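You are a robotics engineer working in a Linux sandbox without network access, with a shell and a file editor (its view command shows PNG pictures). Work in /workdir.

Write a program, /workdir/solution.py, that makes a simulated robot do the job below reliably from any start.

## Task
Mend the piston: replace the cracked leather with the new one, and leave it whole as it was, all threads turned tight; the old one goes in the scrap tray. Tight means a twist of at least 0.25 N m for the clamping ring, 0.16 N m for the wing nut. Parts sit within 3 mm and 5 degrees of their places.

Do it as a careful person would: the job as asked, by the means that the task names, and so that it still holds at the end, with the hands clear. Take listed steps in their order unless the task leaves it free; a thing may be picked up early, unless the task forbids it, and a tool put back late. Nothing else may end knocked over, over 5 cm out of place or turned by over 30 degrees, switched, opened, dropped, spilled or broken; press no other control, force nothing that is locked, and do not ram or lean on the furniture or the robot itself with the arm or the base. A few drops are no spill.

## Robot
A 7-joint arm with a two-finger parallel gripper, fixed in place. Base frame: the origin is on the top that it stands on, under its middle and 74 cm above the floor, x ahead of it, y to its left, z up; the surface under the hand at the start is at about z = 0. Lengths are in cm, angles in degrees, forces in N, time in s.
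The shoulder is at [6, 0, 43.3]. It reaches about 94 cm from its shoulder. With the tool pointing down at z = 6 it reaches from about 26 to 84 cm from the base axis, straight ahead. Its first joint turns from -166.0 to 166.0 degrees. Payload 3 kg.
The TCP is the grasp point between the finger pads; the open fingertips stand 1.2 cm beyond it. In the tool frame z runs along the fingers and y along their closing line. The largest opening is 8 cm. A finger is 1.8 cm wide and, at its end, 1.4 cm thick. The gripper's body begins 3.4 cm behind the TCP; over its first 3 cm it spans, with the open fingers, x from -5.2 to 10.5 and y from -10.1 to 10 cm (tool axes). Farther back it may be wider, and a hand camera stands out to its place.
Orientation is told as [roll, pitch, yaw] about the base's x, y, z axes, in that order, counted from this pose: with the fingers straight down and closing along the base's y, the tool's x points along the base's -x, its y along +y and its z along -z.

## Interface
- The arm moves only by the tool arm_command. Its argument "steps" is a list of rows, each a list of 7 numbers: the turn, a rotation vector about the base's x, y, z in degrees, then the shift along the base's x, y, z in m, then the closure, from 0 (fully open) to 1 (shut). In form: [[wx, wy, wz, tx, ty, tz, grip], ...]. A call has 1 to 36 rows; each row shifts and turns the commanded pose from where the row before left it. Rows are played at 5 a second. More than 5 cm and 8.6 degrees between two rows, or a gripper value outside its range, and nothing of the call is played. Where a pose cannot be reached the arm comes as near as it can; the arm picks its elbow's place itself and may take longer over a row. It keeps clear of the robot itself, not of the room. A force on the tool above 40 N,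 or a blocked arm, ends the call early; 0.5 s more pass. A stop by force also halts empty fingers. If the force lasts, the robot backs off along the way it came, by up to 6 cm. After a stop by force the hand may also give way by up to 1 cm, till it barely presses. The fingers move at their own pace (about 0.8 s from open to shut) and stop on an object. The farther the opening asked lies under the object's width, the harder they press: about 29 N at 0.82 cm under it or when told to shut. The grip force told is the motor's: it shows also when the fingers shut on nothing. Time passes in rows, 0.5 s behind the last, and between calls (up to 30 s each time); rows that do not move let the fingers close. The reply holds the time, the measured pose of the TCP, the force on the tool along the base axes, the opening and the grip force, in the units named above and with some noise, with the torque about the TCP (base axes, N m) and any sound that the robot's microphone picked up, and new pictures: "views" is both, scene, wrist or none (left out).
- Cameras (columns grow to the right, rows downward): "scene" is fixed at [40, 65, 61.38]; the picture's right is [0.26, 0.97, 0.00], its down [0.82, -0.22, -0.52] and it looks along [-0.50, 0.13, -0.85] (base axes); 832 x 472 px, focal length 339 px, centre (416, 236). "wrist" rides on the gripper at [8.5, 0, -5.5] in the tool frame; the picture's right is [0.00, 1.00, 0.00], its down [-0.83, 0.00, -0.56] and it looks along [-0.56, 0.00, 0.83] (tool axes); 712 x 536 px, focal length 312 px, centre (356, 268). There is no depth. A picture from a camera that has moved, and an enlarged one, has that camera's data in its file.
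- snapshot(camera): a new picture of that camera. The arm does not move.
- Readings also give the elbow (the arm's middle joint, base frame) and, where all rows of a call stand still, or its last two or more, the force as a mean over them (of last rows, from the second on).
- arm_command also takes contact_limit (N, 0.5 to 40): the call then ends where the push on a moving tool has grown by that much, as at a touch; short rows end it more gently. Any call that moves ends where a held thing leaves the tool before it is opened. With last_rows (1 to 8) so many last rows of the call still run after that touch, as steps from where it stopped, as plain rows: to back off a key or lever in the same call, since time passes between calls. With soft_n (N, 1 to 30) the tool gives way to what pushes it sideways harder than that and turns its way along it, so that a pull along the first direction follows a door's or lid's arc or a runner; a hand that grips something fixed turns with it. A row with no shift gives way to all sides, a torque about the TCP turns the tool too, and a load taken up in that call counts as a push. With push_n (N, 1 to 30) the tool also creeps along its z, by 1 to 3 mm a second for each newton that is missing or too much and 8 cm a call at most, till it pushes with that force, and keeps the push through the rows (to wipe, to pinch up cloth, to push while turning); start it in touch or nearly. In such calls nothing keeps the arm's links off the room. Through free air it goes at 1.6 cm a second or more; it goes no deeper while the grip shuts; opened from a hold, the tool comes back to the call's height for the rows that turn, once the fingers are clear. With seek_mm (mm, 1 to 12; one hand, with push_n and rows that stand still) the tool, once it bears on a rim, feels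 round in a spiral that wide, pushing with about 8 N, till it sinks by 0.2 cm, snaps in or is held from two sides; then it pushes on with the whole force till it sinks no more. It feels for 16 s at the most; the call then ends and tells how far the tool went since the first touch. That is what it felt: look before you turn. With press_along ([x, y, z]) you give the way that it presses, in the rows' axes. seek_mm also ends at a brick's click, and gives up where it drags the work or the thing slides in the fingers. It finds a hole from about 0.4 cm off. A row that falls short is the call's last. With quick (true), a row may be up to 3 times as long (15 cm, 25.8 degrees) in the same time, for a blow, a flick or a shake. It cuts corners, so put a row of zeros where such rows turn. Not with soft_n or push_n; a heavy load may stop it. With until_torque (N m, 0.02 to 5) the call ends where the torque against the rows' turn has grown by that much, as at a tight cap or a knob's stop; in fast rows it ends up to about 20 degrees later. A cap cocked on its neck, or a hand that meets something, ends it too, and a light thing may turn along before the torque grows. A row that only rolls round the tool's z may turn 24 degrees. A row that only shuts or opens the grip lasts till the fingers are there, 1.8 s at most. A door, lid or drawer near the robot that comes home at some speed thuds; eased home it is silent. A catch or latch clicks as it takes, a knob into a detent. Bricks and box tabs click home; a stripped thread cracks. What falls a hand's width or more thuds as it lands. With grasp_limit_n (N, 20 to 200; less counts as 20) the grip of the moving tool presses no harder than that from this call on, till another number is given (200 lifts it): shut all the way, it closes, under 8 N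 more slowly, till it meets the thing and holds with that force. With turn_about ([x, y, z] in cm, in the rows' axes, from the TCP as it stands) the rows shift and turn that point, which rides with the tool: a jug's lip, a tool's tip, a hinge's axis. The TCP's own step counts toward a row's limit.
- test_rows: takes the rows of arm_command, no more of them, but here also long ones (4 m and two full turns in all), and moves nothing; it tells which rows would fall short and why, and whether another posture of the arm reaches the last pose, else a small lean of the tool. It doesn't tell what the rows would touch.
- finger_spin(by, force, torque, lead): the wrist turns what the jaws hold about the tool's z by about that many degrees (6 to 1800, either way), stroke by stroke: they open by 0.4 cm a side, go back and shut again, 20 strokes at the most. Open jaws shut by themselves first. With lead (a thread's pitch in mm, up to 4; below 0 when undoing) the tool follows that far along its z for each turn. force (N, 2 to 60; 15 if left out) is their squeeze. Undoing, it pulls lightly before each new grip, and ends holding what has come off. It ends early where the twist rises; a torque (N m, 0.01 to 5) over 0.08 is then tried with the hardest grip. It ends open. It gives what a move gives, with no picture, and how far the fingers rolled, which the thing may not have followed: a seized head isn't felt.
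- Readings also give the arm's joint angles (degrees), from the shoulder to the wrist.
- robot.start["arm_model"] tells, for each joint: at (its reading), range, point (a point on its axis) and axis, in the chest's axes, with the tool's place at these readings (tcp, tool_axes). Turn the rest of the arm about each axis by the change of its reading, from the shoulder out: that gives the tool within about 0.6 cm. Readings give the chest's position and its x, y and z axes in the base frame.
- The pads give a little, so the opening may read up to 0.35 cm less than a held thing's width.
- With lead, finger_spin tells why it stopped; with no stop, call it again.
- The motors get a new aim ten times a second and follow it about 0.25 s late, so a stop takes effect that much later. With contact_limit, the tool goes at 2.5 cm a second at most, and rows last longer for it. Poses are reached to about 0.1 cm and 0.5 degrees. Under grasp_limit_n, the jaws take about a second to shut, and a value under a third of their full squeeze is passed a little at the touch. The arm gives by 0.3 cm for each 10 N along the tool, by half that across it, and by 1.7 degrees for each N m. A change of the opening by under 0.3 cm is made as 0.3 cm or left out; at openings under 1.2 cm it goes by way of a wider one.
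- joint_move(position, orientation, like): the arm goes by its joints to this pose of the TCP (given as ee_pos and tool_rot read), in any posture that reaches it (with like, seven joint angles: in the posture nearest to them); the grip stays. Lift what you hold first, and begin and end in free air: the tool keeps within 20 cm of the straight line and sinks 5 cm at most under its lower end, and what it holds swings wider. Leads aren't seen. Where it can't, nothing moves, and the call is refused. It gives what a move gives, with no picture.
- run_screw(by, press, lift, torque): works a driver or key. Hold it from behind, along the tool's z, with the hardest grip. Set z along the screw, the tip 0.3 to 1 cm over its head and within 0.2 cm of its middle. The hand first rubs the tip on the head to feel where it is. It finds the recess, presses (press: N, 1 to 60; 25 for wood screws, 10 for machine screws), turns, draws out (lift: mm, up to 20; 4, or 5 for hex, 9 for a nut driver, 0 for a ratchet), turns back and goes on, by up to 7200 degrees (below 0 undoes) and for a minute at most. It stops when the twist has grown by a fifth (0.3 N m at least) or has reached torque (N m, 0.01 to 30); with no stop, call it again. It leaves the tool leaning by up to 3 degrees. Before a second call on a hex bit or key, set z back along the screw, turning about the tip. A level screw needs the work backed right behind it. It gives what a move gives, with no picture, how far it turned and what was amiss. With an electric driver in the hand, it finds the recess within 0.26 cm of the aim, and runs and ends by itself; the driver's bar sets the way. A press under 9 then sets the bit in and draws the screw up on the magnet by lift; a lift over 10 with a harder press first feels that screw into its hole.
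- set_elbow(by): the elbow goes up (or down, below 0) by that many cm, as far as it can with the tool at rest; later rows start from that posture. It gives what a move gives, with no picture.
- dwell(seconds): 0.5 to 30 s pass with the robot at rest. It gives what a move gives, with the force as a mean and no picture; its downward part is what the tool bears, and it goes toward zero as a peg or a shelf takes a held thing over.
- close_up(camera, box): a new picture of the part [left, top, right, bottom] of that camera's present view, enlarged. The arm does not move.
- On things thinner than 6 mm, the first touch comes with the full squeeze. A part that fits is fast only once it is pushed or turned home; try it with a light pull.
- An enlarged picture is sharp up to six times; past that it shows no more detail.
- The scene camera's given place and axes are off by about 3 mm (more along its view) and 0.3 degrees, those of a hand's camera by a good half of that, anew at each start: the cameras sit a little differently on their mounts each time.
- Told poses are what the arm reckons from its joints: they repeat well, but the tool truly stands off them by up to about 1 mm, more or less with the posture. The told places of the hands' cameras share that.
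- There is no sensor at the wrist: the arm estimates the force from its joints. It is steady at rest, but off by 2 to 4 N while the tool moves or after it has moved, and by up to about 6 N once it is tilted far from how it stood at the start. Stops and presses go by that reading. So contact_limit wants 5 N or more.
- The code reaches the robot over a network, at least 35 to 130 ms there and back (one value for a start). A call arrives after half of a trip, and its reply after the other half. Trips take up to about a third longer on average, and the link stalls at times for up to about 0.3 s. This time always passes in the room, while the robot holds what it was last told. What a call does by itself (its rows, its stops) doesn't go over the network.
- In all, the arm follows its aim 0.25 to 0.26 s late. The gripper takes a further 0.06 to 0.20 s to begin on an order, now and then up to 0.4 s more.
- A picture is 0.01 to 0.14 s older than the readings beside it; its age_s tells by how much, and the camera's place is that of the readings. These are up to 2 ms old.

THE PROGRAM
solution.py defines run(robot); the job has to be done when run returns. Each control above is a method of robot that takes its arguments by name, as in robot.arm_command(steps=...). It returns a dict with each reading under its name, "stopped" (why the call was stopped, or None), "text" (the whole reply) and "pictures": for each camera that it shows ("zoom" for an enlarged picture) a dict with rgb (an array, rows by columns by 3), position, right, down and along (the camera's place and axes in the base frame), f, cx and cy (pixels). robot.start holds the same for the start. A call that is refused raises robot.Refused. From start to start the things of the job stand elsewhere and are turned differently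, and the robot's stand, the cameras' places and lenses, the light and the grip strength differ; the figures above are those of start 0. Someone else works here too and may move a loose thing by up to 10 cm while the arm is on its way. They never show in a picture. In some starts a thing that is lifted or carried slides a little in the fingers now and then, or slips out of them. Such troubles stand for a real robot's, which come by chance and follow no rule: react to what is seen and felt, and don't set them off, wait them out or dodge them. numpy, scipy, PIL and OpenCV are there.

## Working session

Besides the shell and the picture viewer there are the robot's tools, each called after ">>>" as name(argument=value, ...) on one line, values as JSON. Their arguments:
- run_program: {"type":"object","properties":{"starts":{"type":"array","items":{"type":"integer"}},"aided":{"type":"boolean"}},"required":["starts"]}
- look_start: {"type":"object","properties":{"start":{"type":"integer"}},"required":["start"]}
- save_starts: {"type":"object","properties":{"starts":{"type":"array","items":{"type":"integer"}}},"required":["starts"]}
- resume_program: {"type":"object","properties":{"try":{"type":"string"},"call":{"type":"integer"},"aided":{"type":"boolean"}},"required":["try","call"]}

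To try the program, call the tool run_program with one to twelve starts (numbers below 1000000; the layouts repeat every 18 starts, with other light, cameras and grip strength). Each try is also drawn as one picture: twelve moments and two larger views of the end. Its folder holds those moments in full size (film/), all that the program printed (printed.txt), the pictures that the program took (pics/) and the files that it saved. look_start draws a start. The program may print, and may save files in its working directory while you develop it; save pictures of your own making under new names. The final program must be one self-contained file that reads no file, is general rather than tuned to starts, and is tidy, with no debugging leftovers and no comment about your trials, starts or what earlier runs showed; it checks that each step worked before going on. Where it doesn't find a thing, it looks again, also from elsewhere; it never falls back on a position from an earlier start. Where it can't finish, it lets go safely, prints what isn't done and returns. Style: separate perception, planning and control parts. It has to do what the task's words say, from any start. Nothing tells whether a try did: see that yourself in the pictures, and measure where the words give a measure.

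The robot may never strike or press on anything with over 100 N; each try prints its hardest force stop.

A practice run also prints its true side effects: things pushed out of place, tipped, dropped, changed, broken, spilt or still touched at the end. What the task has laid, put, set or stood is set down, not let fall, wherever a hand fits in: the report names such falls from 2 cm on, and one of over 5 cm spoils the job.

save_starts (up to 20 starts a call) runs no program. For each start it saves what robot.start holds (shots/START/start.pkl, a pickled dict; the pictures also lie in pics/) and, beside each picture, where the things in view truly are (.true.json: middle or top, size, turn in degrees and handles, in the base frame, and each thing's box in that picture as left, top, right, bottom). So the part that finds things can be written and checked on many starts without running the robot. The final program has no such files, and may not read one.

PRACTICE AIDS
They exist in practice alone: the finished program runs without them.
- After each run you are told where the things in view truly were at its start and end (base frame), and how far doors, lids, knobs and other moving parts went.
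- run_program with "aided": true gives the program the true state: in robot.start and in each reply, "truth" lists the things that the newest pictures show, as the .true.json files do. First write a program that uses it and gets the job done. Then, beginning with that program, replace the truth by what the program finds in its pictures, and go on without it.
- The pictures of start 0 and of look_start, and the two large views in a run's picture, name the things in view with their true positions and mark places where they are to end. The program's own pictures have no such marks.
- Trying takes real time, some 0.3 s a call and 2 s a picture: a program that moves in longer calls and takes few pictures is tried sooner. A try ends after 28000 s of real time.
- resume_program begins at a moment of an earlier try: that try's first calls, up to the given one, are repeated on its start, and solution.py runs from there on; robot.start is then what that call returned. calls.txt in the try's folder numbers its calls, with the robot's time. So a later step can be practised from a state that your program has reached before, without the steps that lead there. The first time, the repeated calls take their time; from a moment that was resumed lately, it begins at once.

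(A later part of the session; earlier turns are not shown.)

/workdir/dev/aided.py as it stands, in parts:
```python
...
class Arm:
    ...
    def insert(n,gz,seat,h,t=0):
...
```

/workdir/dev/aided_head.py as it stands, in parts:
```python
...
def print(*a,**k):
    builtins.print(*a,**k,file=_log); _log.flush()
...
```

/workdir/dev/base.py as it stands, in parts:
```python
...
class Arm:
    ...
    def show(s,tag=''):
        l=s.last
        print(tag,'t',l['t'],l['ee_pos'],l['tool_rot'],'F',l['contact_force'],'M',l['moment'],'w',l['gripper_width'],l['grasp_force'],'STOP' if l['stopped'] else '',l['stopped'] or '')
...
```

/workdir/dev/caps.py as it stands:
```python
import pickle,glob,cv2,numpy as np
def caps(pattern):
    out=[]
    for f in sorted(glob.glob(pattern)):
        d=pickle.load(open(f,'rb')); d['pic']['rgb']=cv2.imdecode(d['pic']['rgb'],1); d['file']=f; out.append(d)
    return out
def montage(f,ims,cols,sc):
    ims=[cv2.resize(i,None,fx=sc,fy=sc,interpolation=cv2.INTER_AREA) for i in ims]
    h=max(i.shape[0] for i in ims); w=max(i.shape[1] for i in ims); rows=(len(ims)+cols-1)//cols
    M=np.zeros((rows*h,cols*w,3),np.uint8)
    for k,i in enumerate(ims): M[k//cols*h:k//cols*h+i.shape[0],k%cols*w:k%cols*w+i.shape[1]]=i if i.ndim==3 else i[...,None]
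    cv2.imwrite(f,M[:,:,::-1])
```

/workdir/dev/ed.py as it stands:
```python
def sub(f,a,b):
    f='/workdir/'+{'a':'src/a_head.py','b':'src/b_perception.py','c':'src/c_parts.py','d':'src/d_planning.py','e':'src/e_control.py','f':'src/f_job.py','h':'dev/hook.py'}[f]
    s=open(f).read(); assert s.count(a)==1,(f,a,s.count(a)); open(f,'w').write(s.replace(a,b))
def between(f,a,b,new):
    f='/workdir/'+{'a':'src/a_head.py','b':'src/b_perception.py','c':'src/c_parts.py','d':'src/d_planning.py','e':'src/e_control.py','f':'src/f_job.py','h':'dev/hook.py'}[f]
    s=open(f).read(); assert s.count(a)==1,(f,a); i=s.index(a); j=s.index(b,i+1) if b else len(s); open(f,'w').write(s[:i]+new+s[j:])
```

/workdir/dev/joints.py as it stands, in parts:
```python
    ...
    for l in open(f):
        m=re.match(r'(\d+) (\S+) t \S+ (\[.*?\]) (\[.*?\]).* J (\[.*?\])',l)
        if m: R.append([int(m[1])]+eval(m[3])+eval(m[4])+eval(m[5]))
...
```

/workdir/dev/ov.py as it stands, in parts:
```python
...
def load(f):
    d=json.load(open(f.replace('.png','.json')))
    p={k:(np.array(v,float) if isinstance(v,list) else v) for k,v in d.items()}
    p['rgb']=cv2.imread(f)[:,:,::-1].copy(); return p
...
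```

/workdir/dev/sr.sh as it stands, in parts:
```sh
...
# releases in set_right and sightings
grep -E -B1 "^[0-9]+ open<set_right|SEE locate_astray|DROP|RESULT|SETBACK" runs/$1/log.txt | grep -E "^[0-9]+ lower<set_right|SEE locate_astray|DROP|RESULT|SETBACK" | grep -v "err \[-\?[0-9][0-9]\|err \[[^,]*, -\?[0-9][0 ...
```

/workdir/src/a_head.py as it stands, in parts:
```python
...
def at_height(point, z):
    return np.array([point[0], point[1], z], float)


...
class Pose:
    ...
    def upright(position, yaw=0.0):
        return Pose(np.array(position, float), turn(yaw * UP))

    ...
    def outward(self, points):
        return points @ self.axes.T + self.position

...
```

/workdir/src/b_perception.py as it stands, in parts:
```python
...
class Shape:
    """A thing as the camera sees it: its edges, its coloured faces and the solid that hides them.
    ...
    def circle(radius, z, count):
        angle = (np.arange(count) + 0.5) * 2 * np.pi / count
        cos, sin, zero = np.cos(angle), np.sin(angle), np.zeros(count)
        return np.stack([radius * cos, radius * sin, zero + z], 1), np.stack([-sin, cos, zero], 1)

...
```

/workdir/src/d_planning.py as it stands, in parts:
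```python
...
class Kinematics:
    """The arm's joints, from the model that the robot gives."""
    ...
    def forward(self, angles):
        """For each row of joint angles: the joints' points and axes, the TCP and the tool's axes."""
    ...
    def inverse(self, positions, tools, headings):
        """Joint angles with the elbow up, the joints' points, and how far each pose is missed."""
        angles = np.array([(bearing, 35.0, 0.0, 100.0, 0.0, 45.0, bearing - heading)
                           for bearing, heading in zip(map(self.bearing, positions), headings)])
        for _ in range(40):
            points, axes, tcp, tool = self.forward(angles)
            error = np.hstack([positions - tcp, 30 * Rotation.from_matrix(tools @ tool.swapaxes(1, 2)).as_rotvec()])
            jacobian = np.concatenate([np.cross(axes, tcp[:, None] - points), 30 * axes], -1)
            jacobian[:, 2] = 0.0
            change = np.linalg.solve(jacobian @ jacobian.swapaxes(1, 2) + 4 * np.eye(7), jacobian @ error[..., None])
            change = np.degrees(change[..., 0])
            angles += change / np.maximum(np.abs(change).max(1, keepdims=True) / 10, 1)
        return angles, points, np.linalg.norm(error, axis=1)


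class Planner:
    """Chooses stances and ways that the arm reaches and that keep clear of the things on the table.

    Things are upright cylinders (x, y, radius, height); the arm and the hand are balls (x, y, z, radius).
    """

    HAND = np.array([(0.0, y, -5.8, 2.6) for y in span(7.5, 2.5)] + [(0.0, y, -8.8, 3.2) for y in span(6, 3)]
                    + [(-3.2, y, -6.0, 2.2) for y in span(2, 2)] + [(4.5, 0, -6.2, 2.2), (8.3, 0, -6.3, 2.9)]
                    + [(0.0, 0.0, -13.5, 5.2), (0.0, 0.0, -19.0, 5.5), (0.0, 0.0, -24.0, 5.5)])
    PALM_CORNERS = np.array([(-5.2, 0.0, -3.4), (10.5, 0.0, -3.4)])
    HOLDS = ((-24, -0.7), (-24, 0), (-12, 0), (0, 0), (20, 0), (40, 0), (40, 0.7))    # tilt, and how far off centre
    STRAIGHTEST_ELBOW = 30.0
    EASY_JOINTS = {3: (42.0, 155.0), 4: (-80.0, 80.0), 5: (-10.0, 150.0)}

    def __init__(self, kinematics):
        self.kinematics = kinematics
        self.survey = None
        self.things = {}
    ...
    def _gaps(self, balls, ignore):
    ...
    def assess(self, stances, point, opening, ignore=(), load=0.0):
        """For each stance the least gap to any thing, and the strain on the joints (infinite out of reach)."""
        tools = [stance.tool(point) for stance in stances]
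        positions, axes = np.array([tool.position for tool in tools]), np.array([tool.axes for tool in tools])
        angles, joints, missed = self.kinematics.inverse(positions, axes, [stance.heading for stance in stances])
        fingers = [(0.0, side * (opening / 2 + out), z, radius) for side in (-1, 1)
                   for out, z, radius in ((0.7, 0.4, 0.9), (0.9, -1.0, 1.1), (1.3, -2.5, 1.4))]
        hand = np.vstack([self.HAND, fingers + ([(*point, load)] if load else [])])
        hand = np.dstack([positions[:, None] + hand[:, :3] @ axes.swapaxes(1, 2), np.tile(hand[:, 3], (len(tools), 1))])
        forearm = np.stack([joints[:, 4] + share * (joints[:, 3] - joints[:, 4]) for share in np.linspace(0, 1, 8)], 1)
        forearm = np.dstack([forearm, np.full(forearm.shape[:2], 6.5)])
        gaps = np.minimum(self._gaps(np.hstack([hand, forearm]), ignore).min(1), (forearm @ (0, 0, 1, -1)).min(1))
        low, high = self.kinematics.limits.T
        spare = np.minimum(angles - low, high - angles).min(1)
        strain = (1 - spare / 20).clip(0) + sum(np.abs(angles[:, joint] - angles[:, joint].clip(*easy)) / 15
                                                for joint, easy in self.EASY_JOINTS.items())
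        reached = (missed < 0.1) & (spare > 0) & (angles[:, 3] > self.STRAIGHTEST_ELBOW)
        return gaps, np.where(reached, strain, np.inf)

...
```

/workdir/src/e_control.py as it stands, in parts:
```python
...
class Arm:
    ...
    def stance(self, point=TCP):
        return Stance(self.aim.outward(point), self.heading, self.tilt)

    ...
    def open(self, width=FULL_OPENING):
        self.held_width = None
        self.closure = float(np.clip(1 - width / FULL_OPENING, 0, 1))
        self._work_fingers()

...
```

```bash
cd /workdir; grep -E "^(59[0-9]|60[0-6]) |pic 59|pic 58" runs/036_start4/log.txt | sed -E 's/ t [0-9.]+ / /; s/ Mz \S+ w/ w/; s/<_travel|<travel//g' | cut -c1-230; sed -n '602p' runs/036_start4/calls.txt
```

```text
  SEE locate_astray wing nut q 0.46 at [79.94, 10.02, -0.1] yaw 133 lean 0.0 err [35.74, 13.62, -0.1] true tilt 180 yaw 28.0 pic 585 10.0s
590 move_freely [45.17, -6.77, 16.55] [0.2, 0.1, 115.0] F [2.9, -1.3, -0.5] w 7.99 J [-25, 11, 13, 156, -11, 14, -116]   
591 move_freely [45.14, -6.75, 16.45] [0.2, 0.0, 114.8] F [2.5, -0.4, -1.7] w 7.99 J [-25, 12, 13, 156, -12, 14, -116]   
  SEE locate_astray wing nut q 0.74 at [44.01, -3.64, 2.39] yaw 28 lean 180.0 err [-0.19, -0.04, -0.01] true tilt 180 yaw 28.0 pic 592 10.5s
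593 open<grip_as_it_lies<set_right [45.15, -6.78, 16.46] [-0.1, -0.4, 114.8] F [3.6, 0.5, -0.9] w 3.55 J [-26, 12, 14, 156, -10, 14, -118]   
594 move_freely [43.87, -3.71, 16.48] [-0.2, -24.0, -168.5] F [3.6, -0.6, -0.1] w 3.55 J [-34, 18, 29, 142, -20, 47, -179]   
595 move_freely [43.79, -3.68, 5.88] [-0.3, -24.1, -168.4] F [-0.1, -1.0, 1.2] w 3.55 J [-28, 36, 20, 136, -34, 38, -170]   
596 lower<reach_down<grip_as_it_lies [43.84, -3.73, 2.38] [-0.3, -24.0, -168.5] F [1.6, -1.7, 0.5] w 3.55 J [-26, 42, 17, 133, -37, 35, -167]   
597 lower<reach_down<grip_as_it_lies [43.84, -3.71, 1.97] [-0.3, -24.0, -168.4] F [2.3, -1.4, -1.0] w 3.55 J [-26, 43, 16, 133, -37, 34, -167]   
598 grip<close_on<grip_as_it_lies [43.83, -3.7, 1.97] [-0.3, -24.0, -168.4] F [2.5, -1.4, -1.0] w 2.02 J [-26, 43, 16, 133, -37, 34, -167] held [0.66, -0.02, 0.55] z1.2 y28.0 t180  
599 rise<set_right<recover [43.77, -3.63, 5.91] [-0.3, -24.0, -168.4] F [3.0, -3.2, 0.1] w 2.02 J [-28, 36, 20, 136, -34, 37, -169] held [0.61, -0.06, 0.51] z5.2 y28.0 t180  
600 move_freely [43.76, -3.65, 22.07] [-0.3, -24.0, -168.5] F [3.1, -1.3, -0.5] w 2.02 J [-37, 8, 34, 143, -12, 54, -185] held [0.64, -0.08, 0.56] z21.3 y28.0 t180  
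601 move_freely [56.31, -8.48, 22.04] [0.4, 85.0, 61.9] F [1.8, -4.5, 0.0] w 2.02 J [1, 48, 12, 97, -59, 112, -24] held [0.61, 0.02, 0.55] z22.6 y19.0 t71  
602 move_freely [56.69, -8.77, 8.82] [8.4, 83.6, 69.4] F [3.2, -3.7, 1.4] w 2.02 J [3, 67, 9, 84, -59, 107, -21] held [0.64, 0.01, 0.54] z9.4 y16.0 t72  in row 6: the force on the tool passed its limit at 40 N (the 
603 lower<put_down_here<free_hand [56.75, -8.79, 8.58] [6.9, 82.8, 67.8] F [3.9, -3.0, 1.1] w 2.02 J [2, 66, 9, 84, -59, 106, -21] held [0.59, -0.02, 0.5] z9.1 y15.0 t74  in row 4: the force on the tool changed by as much as was a
604 lower<put_down_here<free_hand [56.77, -8.84, 8.44] [6.9, 82.7, 67.7] F [4.7, -4.5, 2.7] w 2.02 J [2, 67, 9, 84, -58, 106, -21] held [0.54, -0.03, 0.56] z8.9 y15.0 t74  in row 5: the force on the tool changed by as much as was 
605 open<release<put_down_here [56.76, -8.84, 8.39] [7.8, 82.6, 68.6] F [3.7, -3.1, 0.5] w 3.2 J [2, 67, 9, 84, -58, 106, -21]   
606 rise<rise_clear<put_down_here [56.67, -8.81, 17.04] [0.0, 83.6, 61.2] F [1.4, -2.4, 0.2] w 3.2 J [3, 54, 9, 94, -58, 108, -23]   
602 1113.6 s arm_command
```

```bash
cd /workdir; cat > /tmp/w.py <<'E'
import sys,re; sys.path.insert(0,'/workdir/dev')
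from lib import *
start=pickle.load(open(sorted(glob.glob('shots/*/start.pkl'))[0],'rb')); K=Kinematics(start)
J=[];tag=[]
for f in sorted(glob.glob('runs/0[23][0-9]*/log.txt')):
    for l in open(f):
        m=re.match(r'(\d+) \S+ t \S+ (\[.*?\]) (\[.*?\]).* J (\[.*?\])',l)
        if m: J.append(eval(m[4])); tag.append(f[5:-8]+' '+m[1]+' '+m[2]+(' STOP' if 'in row' in l else ''))
J=np.array(J,float); P,A,tcp,_=K.forward(J)
i=[k for k,t in enumerate(tag) if t.startswith('036_start4 604')][0]
print(P[i,3:],A[i,4:],tcp[i])
for s in (-8,0,8):
    z=P[:,5,2]+s*A[:,5,2]; print('side',s,'event',z[i].round(1))
    seen=set()
    for k in np.argsort(z):
        r=tag[k].split()[0]
        if r not in seen: seen.add(r); print('   ',z[k].round(1),tag[k],J[k].astype(int).tolist())
        if len(seen)>3: break
E
python3 /tmp/w.py; ls runs/036_start4/film
```

```text
[[38.207  2.424 48.159]
 [63.643  9.159 18.995]
 [63.643  9.159 18.995]
 [61.391 -0.605  9.429]] [[ 0.474  0.172 -0.863]
 [-0.793  0.51  -0.334]
 [-0.499 -0.858 -0.126]] [56.404 -9.181  8.17 ]
side -8 event 21.7
    6.9 031_start1 582 [62.98, -12.53, 5.46] [116, -92, -133, 71, 14, 84, 49]
    7.5 031_start2 554 [49.58, 39.53, 5.02] [-2, 88, 38, 68, 24, 87, 44]
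    8.7 032_start8 274 [50.51, -8.58, 5.0] [128, -90, -138, 66, -9, 114, 38]
    8.9 032_start5 298 [47.6, 6.5, 4.97] [-41, 80, 36, 88, 2, 97, 36]
side 0 event 19.0
    13.0 031_start1 582 [62.98, -12.53, 5.46] [116, -92, -133, 71, 14, 84, 49]
    13.1 031_start2 554 [49.58, 39.53, 5.02] [-2, 88, 38, 68, 24, 87, 44]
    13.5 032_start5 299 [47.6, 6.5, 4.97] [-41, 80, 36, 88, 2, 97, 36]
    13.6 032_start8 274 [50.51, -8.58, 5.0] [128, -90, -138, 66, -9, 114, 38]
side 8 event 16.3
    10.4 036_start1 589 [45.01, -3.51, 4.99] [80, 78, -42, 127, -21, 49, -30]
    10.8 031_start2 409 [48.19, -5.43, 4.93] [23, 88, -38, 64, 20, 124, -26]
    12.1 036_start3 145 [57.97, 8.75, 3.65] [72, 84, -52, 96, 15, 64, -58]
    12.2 035_start12 309 [79.79, 5.39, 2.34] [-22, 78, 26, 71, -120, 6, -93]
00_0s.png
01_48s.png
02_97s.png
03_135s.png
04_216s.png
05_338s.png
06_514s.png
07_672s.png
08_829s.png
09_975s.png
10_1209s.png
11_1429s.png
```

```bash
cd /workdir; cat > solution.py <<'E'
def run(robot):
    robot.snapshot(camera='scene')
    robot.close_up(camera='scene',box=[216,136,616,436])
    print(robot.start['moment'],robot.start['contact_force'])
E
```

```text
(no output)
```

>>> resume_program(try="036_start4", call=604)

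```text
start 4: the program ran to its end; ended at 1117 s after 2 calls; force stops 1, the hardest at 40 N; side effects: pist nut is still touched; pist flap is still touched; picture: runs/037_start4/film.png
truly, at the start (base frame, cm): new leather middle [60.6, 22.4, 0.9], turned 67.0 degrees; valve rubber middle [52.0, 8.0, 9.4], turned 0.0 degrees; valve weight middle [52.0, 8.0, 10.4], turned 0.0 degrees; clamping ring middle [52.0, 8.0, 7.8], turned 0.0 degrees; wing nut middle [52.0, 8.0, 13.0], turned 0.0 degrees; cracked leather middle [52.0, 8.0, 6.9], turned 0.0 degrees; pist scrap top [78.5, 9.1, 0.4], turned 95.0 degrees; parts rest middle [25.0, 5.0, 1.1], turned 0.0 degrees
truly, at the end (base frame, cm): new leather middle [52.1, 8.0, 6.9], turned 27.0 degrees; valve rubber middle [52.0, 8.0, 9.4], turned -1.0 degrees; valve weight middle [52.0, 8.0, 10.4], turned -58.0 degrees; clamping ring middle [52.0, 8.0, 7.8], turned 79.0 degrees; wing nut middle [56.5, -9.4, 8.9], turned 15.0 degrees; cracked leather middle [78.6, 9.0, 1.3], turned 95.0 degrees; pist scrap top [78.6, 9.1, 0.4], turned 95.0 degrees; scrap tray middle [78.6, 9.1, 1.3], turned 95.0 degrees; parts rest middle [25.0, 5.0, 1.1], turned 0.0 degrees
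[0.63, 0.51, -0.5] [4.7, -4.5, 2.7]
```

```bash
cd /workdir; ls runs/037_start4/pics | tail -4; python3 - <<'E'
import cv2,glob,numpy as np
fs=sorted(glob.glob('runs/037_start4/pics/*.png'))[-2:]
ims=[cv2.imread(f) for f in fs]; ims=[cv2.resize(i,(int(i.shape[1]*450/i.shape[0]),450)) for i in ims]
cv2.imwrite('pics/show.png',np.hstack(ims))
E
```

```text
666_scene.json
666_scene.png
667_zoom.json
667_zoom.png
```

View /workdir/pics/show.png

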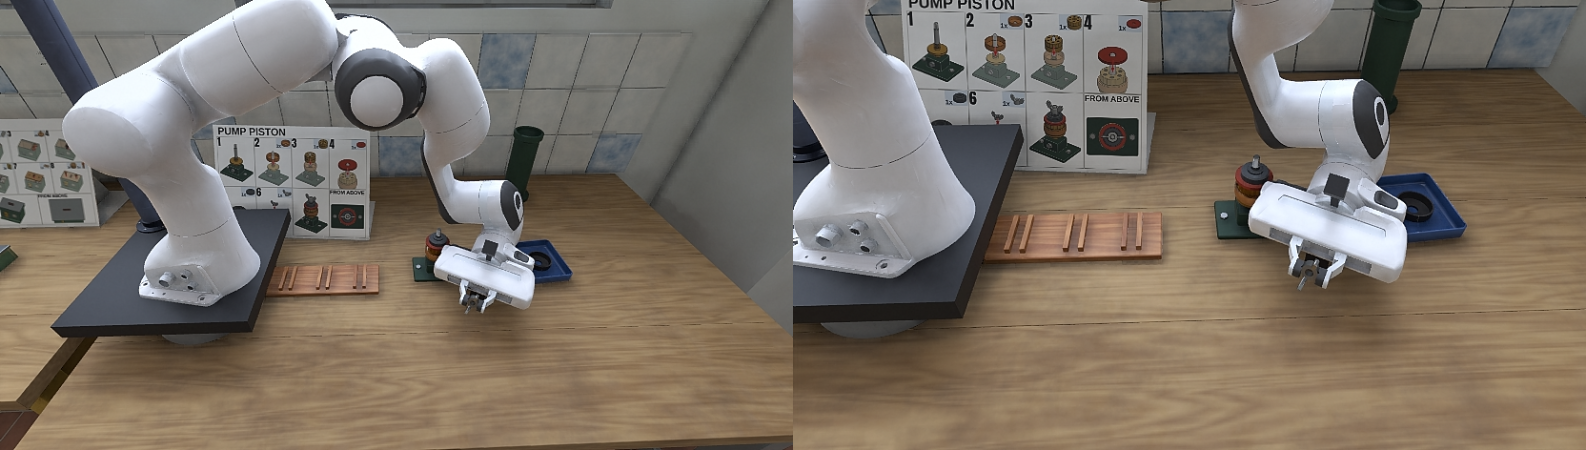

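```bash
cd /workdir; python3 - <<'E'
import sys; sys.path.insert(0,'/workdir/dev')
from ed import *
sub('d','''                    + [(0.0, 0.0, -13.5, 5.2), (0.0, 0.0, -19.0, 5.5), (0.0, 0.0, -24.0, 5.5)])
''','''                    + [(0.0, 8.5, -11.8, 2.6), (0.0, 0.0, -13.5, 5.2), (0.0, 0.0, -19.0, 5.5), (0.0, 0.0, -24.0, 5.5)])
    # Share of the way from the wrist to the elbow, offset along the sixth joint's axis, and radius.
    FOREARM = np.array([(share, 0.0, 6.5) for share in np.linspace(0, 1, 8)]
                       + [(0.0, 8.0, 5.0), (0.2, 9.0, 3.5), (0.4, 6.0, 4.5)])
''')
sub('d','''        return angles, points, np.linalg.norm(error, axis=1)
''','''        return angles, points, axes, np.linalg.norm(error, axis=1)
''')
sub('d',"the joints' points, and how far each pose is missed","the joints' points and axes, and how far each pose is missed")
sub('d','''        angles, joints, missed = self.kinematics.inverse(positions, axes, [stance.heading for stance in stances])
''','''        headings = [stance.heading for stance in stances]
        angles, joints, joint_axes, missed = self.kinematics.inverse(positions, axes, headings)
''')
between('d','''        forearm = np.stack([joints[:, 4]''','''        gaps = np.minimum(self._gaps(np.hstack''','''        frame = np.stack([joints[:, 3] - joints[:, 4], joint_axes[:, 5]], 1)
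        forearm = joints[:, 4:5] + self.FOREARM[:, :2] @ frame
        forearm = np.dstack([forearm, np.tile(self.FOREARM[:, 2], (len(tools), 1))])
''')
E
cat > dev/gaps.py <<'E'
import sys,re; sys.path.insert(0,'/workdir/dev')
from lib import *
start=pickle.load(open(sorted(glob.glob('shots/*/start.pkl'))[0],'rb')); K=Kinematics(start)
for d in [d for g in sys.argv[1:] for d in sorted(glob.glob(g))]:
    J=[];tag=[]
    for l in open(d+'/log.txt'):
        m=re.match(r'(\d+) (\S+) t \S+ (\[.*?\]) (\[.*?\]).* J (\[.*?\])',l)
        if m: J.append(eval(m[5])); tag.append(m[1])
    T=pickle.load(open(sorted(glob.glob(d+'/cap_*'))[-1],'rb'))['truth']
    J=np.array(J,float); P,A,tcp,R=K.forward(J)
    fa=P[:,4:5]+Planner.FOREARM[:,:2]@np.stack([P[:,3]-P[:,4],A[:,5]],1); ha=tcp[:,None]+Planner.HAND[:,:3]@R.swapaxes(1,2)
    B=np.hstack([fa,ha]); r=np.r_[Planner.FOREARM[:,2],Planner.HAND[:,3]]; out=d[5:]
    lf=T['leaflet']; sx,sy,sz=lf['size']
    pts=np.array([(x,s*sy/2*(1-h),h*sz) for x in np.linspace(-sx/2,sx/2,30) for h in np.linspace(0,1,14) for s in (-1,1)]); sets={'leaflet':Pose.upright(at_height(lf['centre'],0),lf['yaw']).outward(pts)}
    if 'pump barrel' in T: c=T['pump barrel']; sets['barrel']=at_height(c['centre'],0)+np.concatenate([Shape.circle(4,z,12)[0] for z in range(0,23,2)])
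    c=pickle.load(open(sorted(glob.glob(d+'/cap_*'))[-1],'rb'))['piston']; sets['piston']=c+np.concatenate([Shape.circle(q,z,12)[0] for q,z in ((2.9,6),(2.9,8),(2.8,9.7),(0.6,13.4))])
    from scipy.spatial import cKDTree
    for n,S in sets.items():
        g=cKDTree(S).query(B)[0]-r
        if n=='piston': g=g[:,[8,9,10,len(r)-4]]
        i,b=np.unravel_index(g.argmin(),g.shape); out+=f' | {n} {g.min():.1f} call {tag[i]} ball {b}'
    print(out)
E
python3 dev/gaps.py 'runs/029*' 'runs/031_start0' 'runs/036*'
```

```text
029_start44 | leaflet 5.0 call 326 ball 8 | barrel 5.1 call 239 ball 31 | piston 3.7 call 261 ball 1
029_start52 | leaflet 6.0 call 299 ball 28 | barrel 15.4 call 280 ball 17 | piston 0.7 call 264 ball 0
029_start53 | leaflet 12.8 call 247 ball 8 | barrel 6.0 call 247 ball 11 | piston 4.2 call 97 ball 3
029_start54 | leaflet 3.1 call 269 ball 8 | barrel 7.0 call 268 ball 31 | piston 4.0 call 442 ball 3
029_start55 | leaflet 10.2 call 393 ball 8 | barrel 14.4 call 245 ball 11 | piston 3.2 call 250 ball 0
029_start56 | leaflet 8.6 call 304 ball 8 | barrel 7.0 call 302 ball 31 | piston 4.5 call 432 ball 3
029_start57 | leaflet 6.1 call 383 ball 28 | barrel 17.6 call 251 ball 11 | piston 4.0 call 416 ball 3
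029_start58 | leaflet 6.7 call 192 ball 8 | barrel 5.6 call 271 ball 31 | piston 4.0 call 258 ball 0
029_start59 | leaflet 2.9 call 392 ball 28 | barrel 15.9 call 253 ball 11 | piston 4.0 call 260 ball 1
029_start60 | leaflet 2.1 call 233 ball 8 | barrel 10.3 call 251 ball 28 | piston 6.2 call 117 ball 3
029_start61 | leaflet 1.5 call 379 ball 28 | barrel 12.4 call 255 ball 27 | piston 4.5 call 98 ball 3
029_start62 | leaflet 4.9 call 330 ball 8 | barrel 5.0 call 226 ball 31 | piston 3.7 call 116 ball 3
031_start0 | leaflet -2.8 call 454 ball 8 | barrel 8.7 call 453 ball 31 | piston 3.3 call 177 ball 3
036_start1 | leaflet 8.9 call 588 ball 31 | barrel 9.7 call 292 ball 31 | piston 2.2 call 303 ball 0
036_start15 | leaflet 10.0 call 202 ball 28 | barrel 17.9 call 362 ball 31 | piston 2.4 call 361 ball 0
036_start2 | leaflet 6.6 call 386 ball 9 | barrel 6.7 call 386 ball 31 | piston -0.6 call 160 ball 3
036_start3 | leaflet 6.2 call 146 ball 8 | barrel 17.8 call 402 ball 11 | piston -0.2 call 144 ball 0
036_start4 | leaflet 7.3 call 317 ball 10 | barrel 7.4 call 317 ball 31 | piston -1.6 call 602 ball 3
036_start7 | leaflet 1.4 call 480 ball 28 | barrel 12.4 call 362 ball 27 | piston 4.7 call 176 ball 0
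```

```bash
cd /workdir; ls; wc -l src/*; cat build.sh; ./build.sh; wc -l solution.py
```

```text
build.sh
data
dev
log.txt
pics
runs
shots
solution.py
src
start0
   88 src/a_head.py
  309 src/b_perception.py
  216 src/c_parts.py
  278 src/d_planning.py
  187 src/e_control.py
  620 src/f_job.py
 1698 total
#!/bin/bash
cd /workdir; cat src/[a-z]_*.py > solution.py
[ "$1" = final ] || cat dev/hook.py >> solution.py
python3 -c "import solution" && wc -l solution.py
1779 solution.py
1779 solution.py
```

```bash
cd /workdir; cat src/a_head.py src/b_perception.py
```

```text
"""Mends the pump piston: strips it, scraps the cracked leather and rebuilds it on the new one.

Lengths are in cm, angles in degrees, forces in N and twists in N m. The tool's orientation is a
heading (about the vertical) and a tilt (the hand's body leans toward the heading).
"""
import contextlib
import copy
import itertools
import math
from dataclasses import dataclass, replace

import cv2
import numpy as np
from scipy import ndimage
from scipy.optimize import least_squares
from scipy.spatial.transform import Rotation

UP = np.array([0.0, 0.0, 1.0])
FINGERS_DOWN = np.diag([-1.0, 1.0, -1.0])
FULL_OPENING = 8.0


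def turn(vector):
    """The rotation matrix of a rotation vector in degrees."""
    return Rotation.from_rotvec(vector, degrees=True).as_matrix()


def tool_axes(heading, tilt):
    return turn(heading * UP) @ turn([0.0, tilt, 0.0]) @ FINGERS_DOWN


def direction(heading):
    return turn(heading * UP)[:, 0]


def azimuth(vector):
    return math.degrees(math.atan2(vector[1], vector[0]))


def wrapped(angle, period=360):
    return (angle + period / 2) % period - period / 2


def at_height(point, z):
    return np.array([point[0], point[1], z], float)


def apart(a, b):
    """The distance between two points as seen from above."""
    return math.hypot(a[0] - b[0], a[1] - b[1])


def grid(*axes):
    return np.stack(np.meshgrid(*axes, indexing="ij"), -1).astype(float)


def span(reach, step):
    count = round(reach / step)
    return np.arange(-count, count + 1) * step


@dataclass(frozen=True)
class Pose:
    position: np.ndarray
    axes: np.ndarray

    @staticmethod
    def upright(position, yaw=0.0):
        return Pose(np.array(position, float), turn(yaw * UP))

    @property
    def yaw(self):
        return azimuth(self.axes[:, 0])

    @property
    def lean(self):
        return math.degrees(math.acos(np.clip(self.axes[2, 2], -1.0, 1.0)))

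    def outward(self, points):
        return points @ self.axes.T + self.position

    def inward(self, points):
        return (points - self.position) @ self.axes

    def nudged(self, change):
        """This pose after a shift (first three numbers) and a turn (last three)."""
        return Pose(self.position + change[:3], turn(change[3:]) @ self.axes)


# ----------------------------------------------------------------------------------------------
# Perception
# ----------------------------------------------------------------------------------------------

# A colour is (log red/green, log blue/green, log green), counted from that of the table's wood.
# Each class is one or more boxes of such values, given by their lowest and highest corners.
WOOD = ((-0.07, -0.14, -1.2), (0.08, 0.10, 0.7))
WARM = ((-0.08, -0.50, -1.5), (0.45, 0.19, 0.8))
GREY = ((-0.32, 0.17, -1.2), (-0.09, 0.50, 1.2))
DARK_GREY = ((-0.36, 0.20, -1.3), (-0.10, 0.55, -0.15))
BLACK = ((-0.34, 0.18, -2.6), (-0.08, 0.55, -0.6))
RED = ((0.32, -0.08, -1.5), (0.90, 0.36, -0.2))
TAN = ((0.08, -0.40, -1.0), (0.36, -0.04, 0.3))
GLARE = ((-0.32, -0.22, 0.25), (-0.12, 0.40, 1.2))
BRASS = ((-0.20, -1.20, -2.2), (0.28, -0.22, 1.1)) + GLARE
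GREEN = ((-0.80, 0.00, -1.6), (-0.36, 0.42, -0.1))
BLUE = ((-1.00, 0.55, -1.5), (-0.28, 1.10, 0.4))
WOOD_FROM_WHITE = np.array([0.20, -0.32])
EDGE_WEIGHTS = np.array([2.0, 2.0, 1.0], np.float32)
NO_SHIFT = np.zeros((1, 3))


def likeness(colours, boxes):
    """1 for colours inside the class, falling to 0 just outside it."""
    outside = [(np.maximum(low - colours, colours - high) / (0.06, 0.06, 0.25)).max(-1)
               for low, high in np.reshape(boxes, (-1, 2, 3))]
    return np.clip(1.0 - np.min(outside, 0), 0.0, 1.0)


class Picture:
    """A picture of the hand camera, with the tool's pose at that moment."""

    def __init__(self, shot, tool, opening, mount, wood=None):
        self.focal, self.centre = shot["f"], np.array([shot["cx"], shot["cy"]]) - 0.5
        self.tool = tool
        self.mount = mount
        axes = np.column_stack([shot["right"], shot["down"], shot["along"]])
        self._camera_in_tool = Pose(tool.inward(np.array(shot["position"])), tool.axes.T @ axes)
        level = np.log(cv2.GaussianBlur(shot["rgb"].astype(np.float32), (0, 0), 0.8) + 6.0)
        red, green, blue = np.moveaxis(level, -1, 0)
        self.colour = np.stack([red - green, blue - green, green], -1)
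        self.open_view = self._beside_hand(opening)
        self.wood = self._wood_colour(wood)
        self.colour -= self.wood
        self._blurred = {}

    def camera(self, mount=None):
        """The camera's pose; the mount is the shift and turn by which it sits off its told place."""
        local = self._camera_in_tool.nudged(self.mount if mount is None else mount)
        return Pose(self.tool.outward(local.position), self.tool.axes @ local.axes)

    def project(self, points, mount=None):
        local = self.camera(mount).inward(points)
        return self.centre + self.focal * local[..., :2] / np.maximum(local[..., 2:], 0.1)

    def on_plane(self, pixels, z):
        camera = self.camera()
        flat = (np.asarray(pixels, float) - self.centre) / self.focal
        rays = np.concatenate([flat, np.ones_like(flat[..., :1])], -1) @ camera.axes.T
        return camera.position + rays * (z - camera.position[2]) / np.minimum(rays[..., 2:], -0.05)

    def scale(self, point):
        """Pixels to the cm at a point."""
        return self.focal / max(self.camera().inward(point)[2], 3.0)

    def shows(self, pixels):
        return self.sample(self.open_view, pixels, border=cv2.BORDER_CONSTANT) > 0.99

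    def hull(self, points):
        """True where the picture shows the space that the points enclose."""
        mask = np.zeros(self.colour.shape[:2], np.uint8)
        return cv2.fillConvexPoly(mask, cv2.convexHull(self.project(points).astype(np.int32)), 1) > 0

    def without(self, points):
        """This picture with the space that the points enclose counted as hidden."""
        other = copy.copy(self)
        other.open_view = self.open_view * ~self.hull(points)
        return other

    def edge_image(self, blur):
        blur = max(round(blur * 2) / 2, 0.5)
        if blur not in self._blurred:
            self._blurred[blur] = cv2.GaussianBlur(self.colour * EDGE_WEIGHTS, (0, 0), blur)
        return self._blurred[blur]

    @staticmethod
    def sample(image, pixels, border=cv2.BORDER_REPLICATE):
        flat = np.clip(pixels, -9.0, 9999.0).astype(np.float32).reshape(-1, 2)
        padded = np.pad(flat, ((0, 1024 - len(flat) % 1024), (0, 0))).reshape(-1, 1024, 2)
        values = cv2.remap(image, padded, None, cv2.INTER_LINEAR, borderMode=border)
        return values.reshape(-1, *image.shape[2:])[:len(flat)].reshape(*pixels.shape[:-1], *image.shape[2:])

    def _beside_hand(self, opening):
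        """1 where neither a finger nor the palm is in the picture."""
        inner = opening / 2 - 0.05
        finger = np.array([(x, inner + out, z) for x in (-1.1, 1.1)
                           for out, z in ((0.0, 1.35), (1.7, 1.35), (0.0, -4.0), (3.3, -4.0))])
        palm = grid([-2.0, 1.7], [-9.0, 9.0], [-3.3, -5.0]).reshape(-1, 3)
        hand = [self.hull(self.tool.outward(corners)) for corners in (finger, finger * (1, -1, 1), palm)]
        return (~np.any(hand, 0)).astype(np.float32)

    def _wood_colour(self, known):
        """The table's colour: the commonest one near that known, or near what the white fingers suggest."""
        pixels = self.colour[::4, ::4].reshape(-1, 3)
        seen = self.open_view[::4, ::4].ravel() > 0
        if known is None:
            finger = self.colour[470:500, np.r_[60:100, 612:652]].reshape(-1, 3)
            known = np.median(finger, 0) + (*WOOD_FROM_WHITE, -0.2)
        wood = np.array(known)
        for reach in (0.09, 0.06, 0.04):
            near = seen & (np.abs(pixels[:, :2] - wood[:2]) < (reach, 1.4 * reach)).all(1)
            if near.mean() < 0.03:
                break
            wood = np.median(pixels[near], 0)
        return wood


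class Shape:
    """A thing as the camera sees it: its edges, its coloured faces and the solid that hides them.

    A body is a profile of (radius, height) corners. It is swept round the z axis, or, where a
    thickness is given, it stands as two flat wings in the x-z plane. A face is points and their colour.
    """

    CELL = 0.02

    def __init__(self, bodies, faces):
        self.bodies, self.faces = bodies, faces
        edges = [self._wing_edges(*body) if body[1] else self._rims(body[0]) for body in bodies]
        self.points, self.tangents = (np.concatenate(parts) for parts in zip(*edges))
        self.radius, self.height = np.concatenate([profile for profile, _ in bodies]).max(0)
        self.colour = faces[0][1] if faces else None
        self.middle = UP * (self.points[:, 2].min() + self.height) / 2
        self.winged = any(thickness for _, thickness in bodies)
        self._sections = [self._section(profile) for profile, _ in bodies]

    def raised(self, height):
        return Shape([([(r, z + height) for r, z in profile], thickness) for profile, thickness in self.bodies],
                     [(points + height * UP, colour) for points, colour in self.faces])

    def surrounded(self, colour):
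        """This shape, lying on a surface of that colour."""
        return Shape(self.bodies, self.faces + [band(self.radius + 0.8, 0.0, colour)])

    def all_round(self, marks):
        """This shape with faces on its underside and its flanks too, and with the marks that tell top from bottom.

        Flanks mirror the table when seen aslant, so their points lie a little inside, where such a view misses them.
        """
        faces, sunk = [*self.faces, *marks], 0.08
        for profile, thickness in self.bodies:
            if thickness:
                inner = (np.array(profile) + np.mean(profile, 0)) / 2
                faces += [(np.array([(side * r, y, z) for r, z in inner for side in (-1, 1)]), self.colour)
                          for y in (sunk - thickness / 2, thickness / 2 - sunk)]
            else:
                bore, widest = profile[0][0], max(profile)[0]
                flank = np.mean([z for r, z in profile if r > widest - 0.1])
                faces += [band((bore + widest) / 2, 0.0, self.colour), band(widest - sunk, flank, self.colour)]
        return Shape(self.bodies, faces)

    def __add__(self, other):
        return Shape(self.bodies + other.bodies, self.faces + other.faces)

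    def hides(self, points, eye):
        """Which of the points the solid hides from the eye (both in the shape's frame)."""
        rays = eye - points
        rays /= np.linalg.norm(rays, axis=1, keepdims=True)
        probes = points[:, None] + rays[:, None] * np.geomspace(0.1, 8.0, 40)[:, None]
        hidden = np.zeros(len(points), bool)
        for (_, thickness), section in zip(self.bodies, self._sections):
            radius = np.abs(probes[..., 0]) if thickness else np.hypot(probes[..., 0], probes[..., 1])
            row = np.clip(probes[..., 2] / self.CELL, 0, section.shape[0] - 1).astype(int)
            column = np.clip(radius / self.CELL, 0, section.shape[1] - 1).astype(int)
            inside = section[row, column]
            hidden |= (inside & (np.abs(probes[..., 1]) < thickness / 2) if thickness else inside).any(1)
        return hidden

    def _section(self, profile):
        corners = np.round(np.array(profile) / self.CELL).astype(np.int32)
        section = np.zeros(corners.max(0)[::-1] + 3, np.uint8)
        cv2.fillPoly(section, [corners], 1)
        return ndimage.binary_erosion(section)

    @staticmethod
    def circle(radius, z, count):
        angle = (np.arange(count) + 0.5) * 2 * np.pi / count
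        cos, sin, zero = np.cos(angle), np.sin(angle), np.zeros(count)
        return np.stack([radius * cos, radius * sin, zero + z], 1), np.stack([-sin, cos, zero], 1)

    def _rims(self, profile):
        circles = [self.circle(r, z, round(16 + 16 * r)) for r, z in profile if r > 0]
        return tuple(np.concatenate(parts) for parts in zip(*circles))

    @staticmethod
    def _wing_edges(profile, thickness):
        points, tangents = [], []
        for (a, b), side, face in itertools.product(zip(profile, profile[1:]), (-1, 1), (-0.5, 0.5)):
            start, end = (np.array([side * r, face * thickness, z]) for r, z in (a, b))
            points += [start + (end - start) * share for share in (0.125, 0.375, 0.625, 0.875)]
            tangents += [(end - start) / np.linalg.norm(end - start)] * 4
        return np.array(points), np.array(tangents)


def band(radius, z, colour):
    """A face that goes round the z axis."""
    return Shape.circle(radius, z, 24)[0], colour


def outline(picture, shape, pose):
    """The shape's edge points that face the camera, and the edges' normals in the picture."""
    seen = ~shape.hides(shape.points, pose.inward(picture.camera().position))
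    points, tangents = shape.points[seen], shape.tangents[seen]
    along = picture.project(pose.outward(points + 0.01 * tangents)) - picture.project(pose.outward(points))
    along /= np.linalg.norm(along, axis=1, keepdims=True) + 1e-9
    return points, along[:, ::-1] * (1, -1)


def colour_match(picture, shape, pose, shifts=NO_SHIFT):
    """For each shift of the pose, how well the shape's faces have their colours (0 to 1)."""
    eye, shares = pose.inward(picture.camera().position), []
    for points, colour in shape.faces:
        points = points[~shape.hides(points, eye)]
        if len(points) > 3:
            pixels = picture.project(pose.outward(points) + shifts[:, None])
            shown = picture.shows(pixels)
            alike = likeness(picture.sample(picture.colour, pixels), colour) * shown
            shares.append(alike.sum(1) / np.maximum(shown.sum(1), 0.6 * len(points)))
    return np.mean(shares, 0) if shares else np.zeros(len(shifts))


def edge_match(picture, shape, pose, shifts, tolerance):
    """For each shift of the pose, how well the picture has edges where the shape has (0 to 1)."""
    points, normals = outline(picture, shape, pose)
    reach = max(tolerance * picture.scale(pose.outward(shape.middle)), 1.0)
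    image = picture.edge_image(0.5 * reach)
    pixels = picture.project(pose.outward(points) + shifts[:, None])
    step = np.linalg.norm(picture.sample(image, pixels + reach * normals)
                          - picture.sample(image, pixels - reach * normals), axis=-1)
    shown = picture.shows(pixels)
    return (step / (step + 0.25) * shown).sum(1) / np.maximum(shown.sum(1), 0.6 * len(points))


def best_pose(pictures, shape, poses, shifts, tolerance):
    """The best of the poses, each tried with each shift."""
    shifts = shifts.reshape(-1, 3)
    scores = np.array([sum(edge_match(picture, shape, pose, shifts, tolerance)
                           + 0.3 * colour_match(picture, shape, pose, shifts) for picture in pictures)
                       for pose in poses])
    pose, shift = np.unravel_index(scores.argmax(), scores.shape)
    return Pose(poses[pose].position + shifts[shift], poses[pose].axes)


def nearby_edges(picture, shape, pose, reach):
    """Pairs the shape's edge points with the picture's edges within reach (cm) of them.

    Gives the points, their normals, the pixels found and the share of points that found one.
    """
    points, normals = outline(picture, shape, pose)
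    pixels = picture.project(pose.outward(points))
    shown = picture.shows(pixels)
    points, normals, pixels = points[shown], normals[shown], pixels[shown]
    scale = picture.scale(pose.outward(shape.middle))
    offsets = span(max(reach * scale, 1.0) + 1.0, 0.5)
    line = picture.sample(picture.edge_image(0.015 * scale),
                          pixels[:, None] + offsets[:, None] * normals[:, None])
    slope = np.linalg.norm(line[:, 2:] - line[:, :-2], axis=-1)
    peak = (slope[:, 1:-1] > slope[:, :-2]) & (slope[:, 1:-1] >= slope[:, 2:]) & (slope[:, 1:-1] > 0.025)
    offsets = offsets[2:-2]
    merit = peak * np.sqrt(slope[:, 1:-1]) * (1.0 - 0.5 * (offsets / offsets[-1]) ** 2)
    found = peak.any(1)
    pixels = pixels + offsets[merit.argmax(1), None] * normals
    return points[found], normals[found], pixels[found], found.sum() / max(len(found), 0.5 * len(shown), 1)


def solve(pairings, pose, freedom, mount_freedom=np.zeros(6)):
    """The pose and the camera mount that best lay paired edge points on their pixels.

    The freedoms tell how far each of the six numbers is likely to be off; 0 keeps one as it is.
    """
    spread = np.concatenate([freedom, mount_freedom])
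    free = spread > 0
    mount = pairings[0][0].mount

    def unpack(values):
        change = np.zeros(12)
        change[free] = values * spread[free]
        return pose.nudged(change[:6]), mount + change[6:]

    def misses(values, robust):
        moved, moved_mount = unpack(values)
        gaps = np.concatenate([((picture.project(moved.outward(points), moved_mount) - pixels) * normals).sum(1)
                               / picture.scale(pose.outward(points.mean(0))) / 0.025
                               for picture, (points, normals, pixels, _) in pairings])
        return np.concatenate([0.5 * (np.sign(gaps) * np.sqrt(np.log1p(gaps ** 2)) if robust else gaps), values])

    values = np.zeros(free.sum())
    for robust in (False, True):
        values = least_squares(misses, values, args=(robust,), max_nfev=12).x
    return unpack(values)


def refine(pictures, shape, pose, freedom):
    for reach in (0.13, 0.08, 0.05):
        pairings = [(picture, nearby_edges(picture, shape, pose, reach)) for picture in pictures]
        if all(len(edges[0]) > 10 for _, edges in pairings):
            pose = solve(pairings, pose, freedom)[0]
    return pose
```

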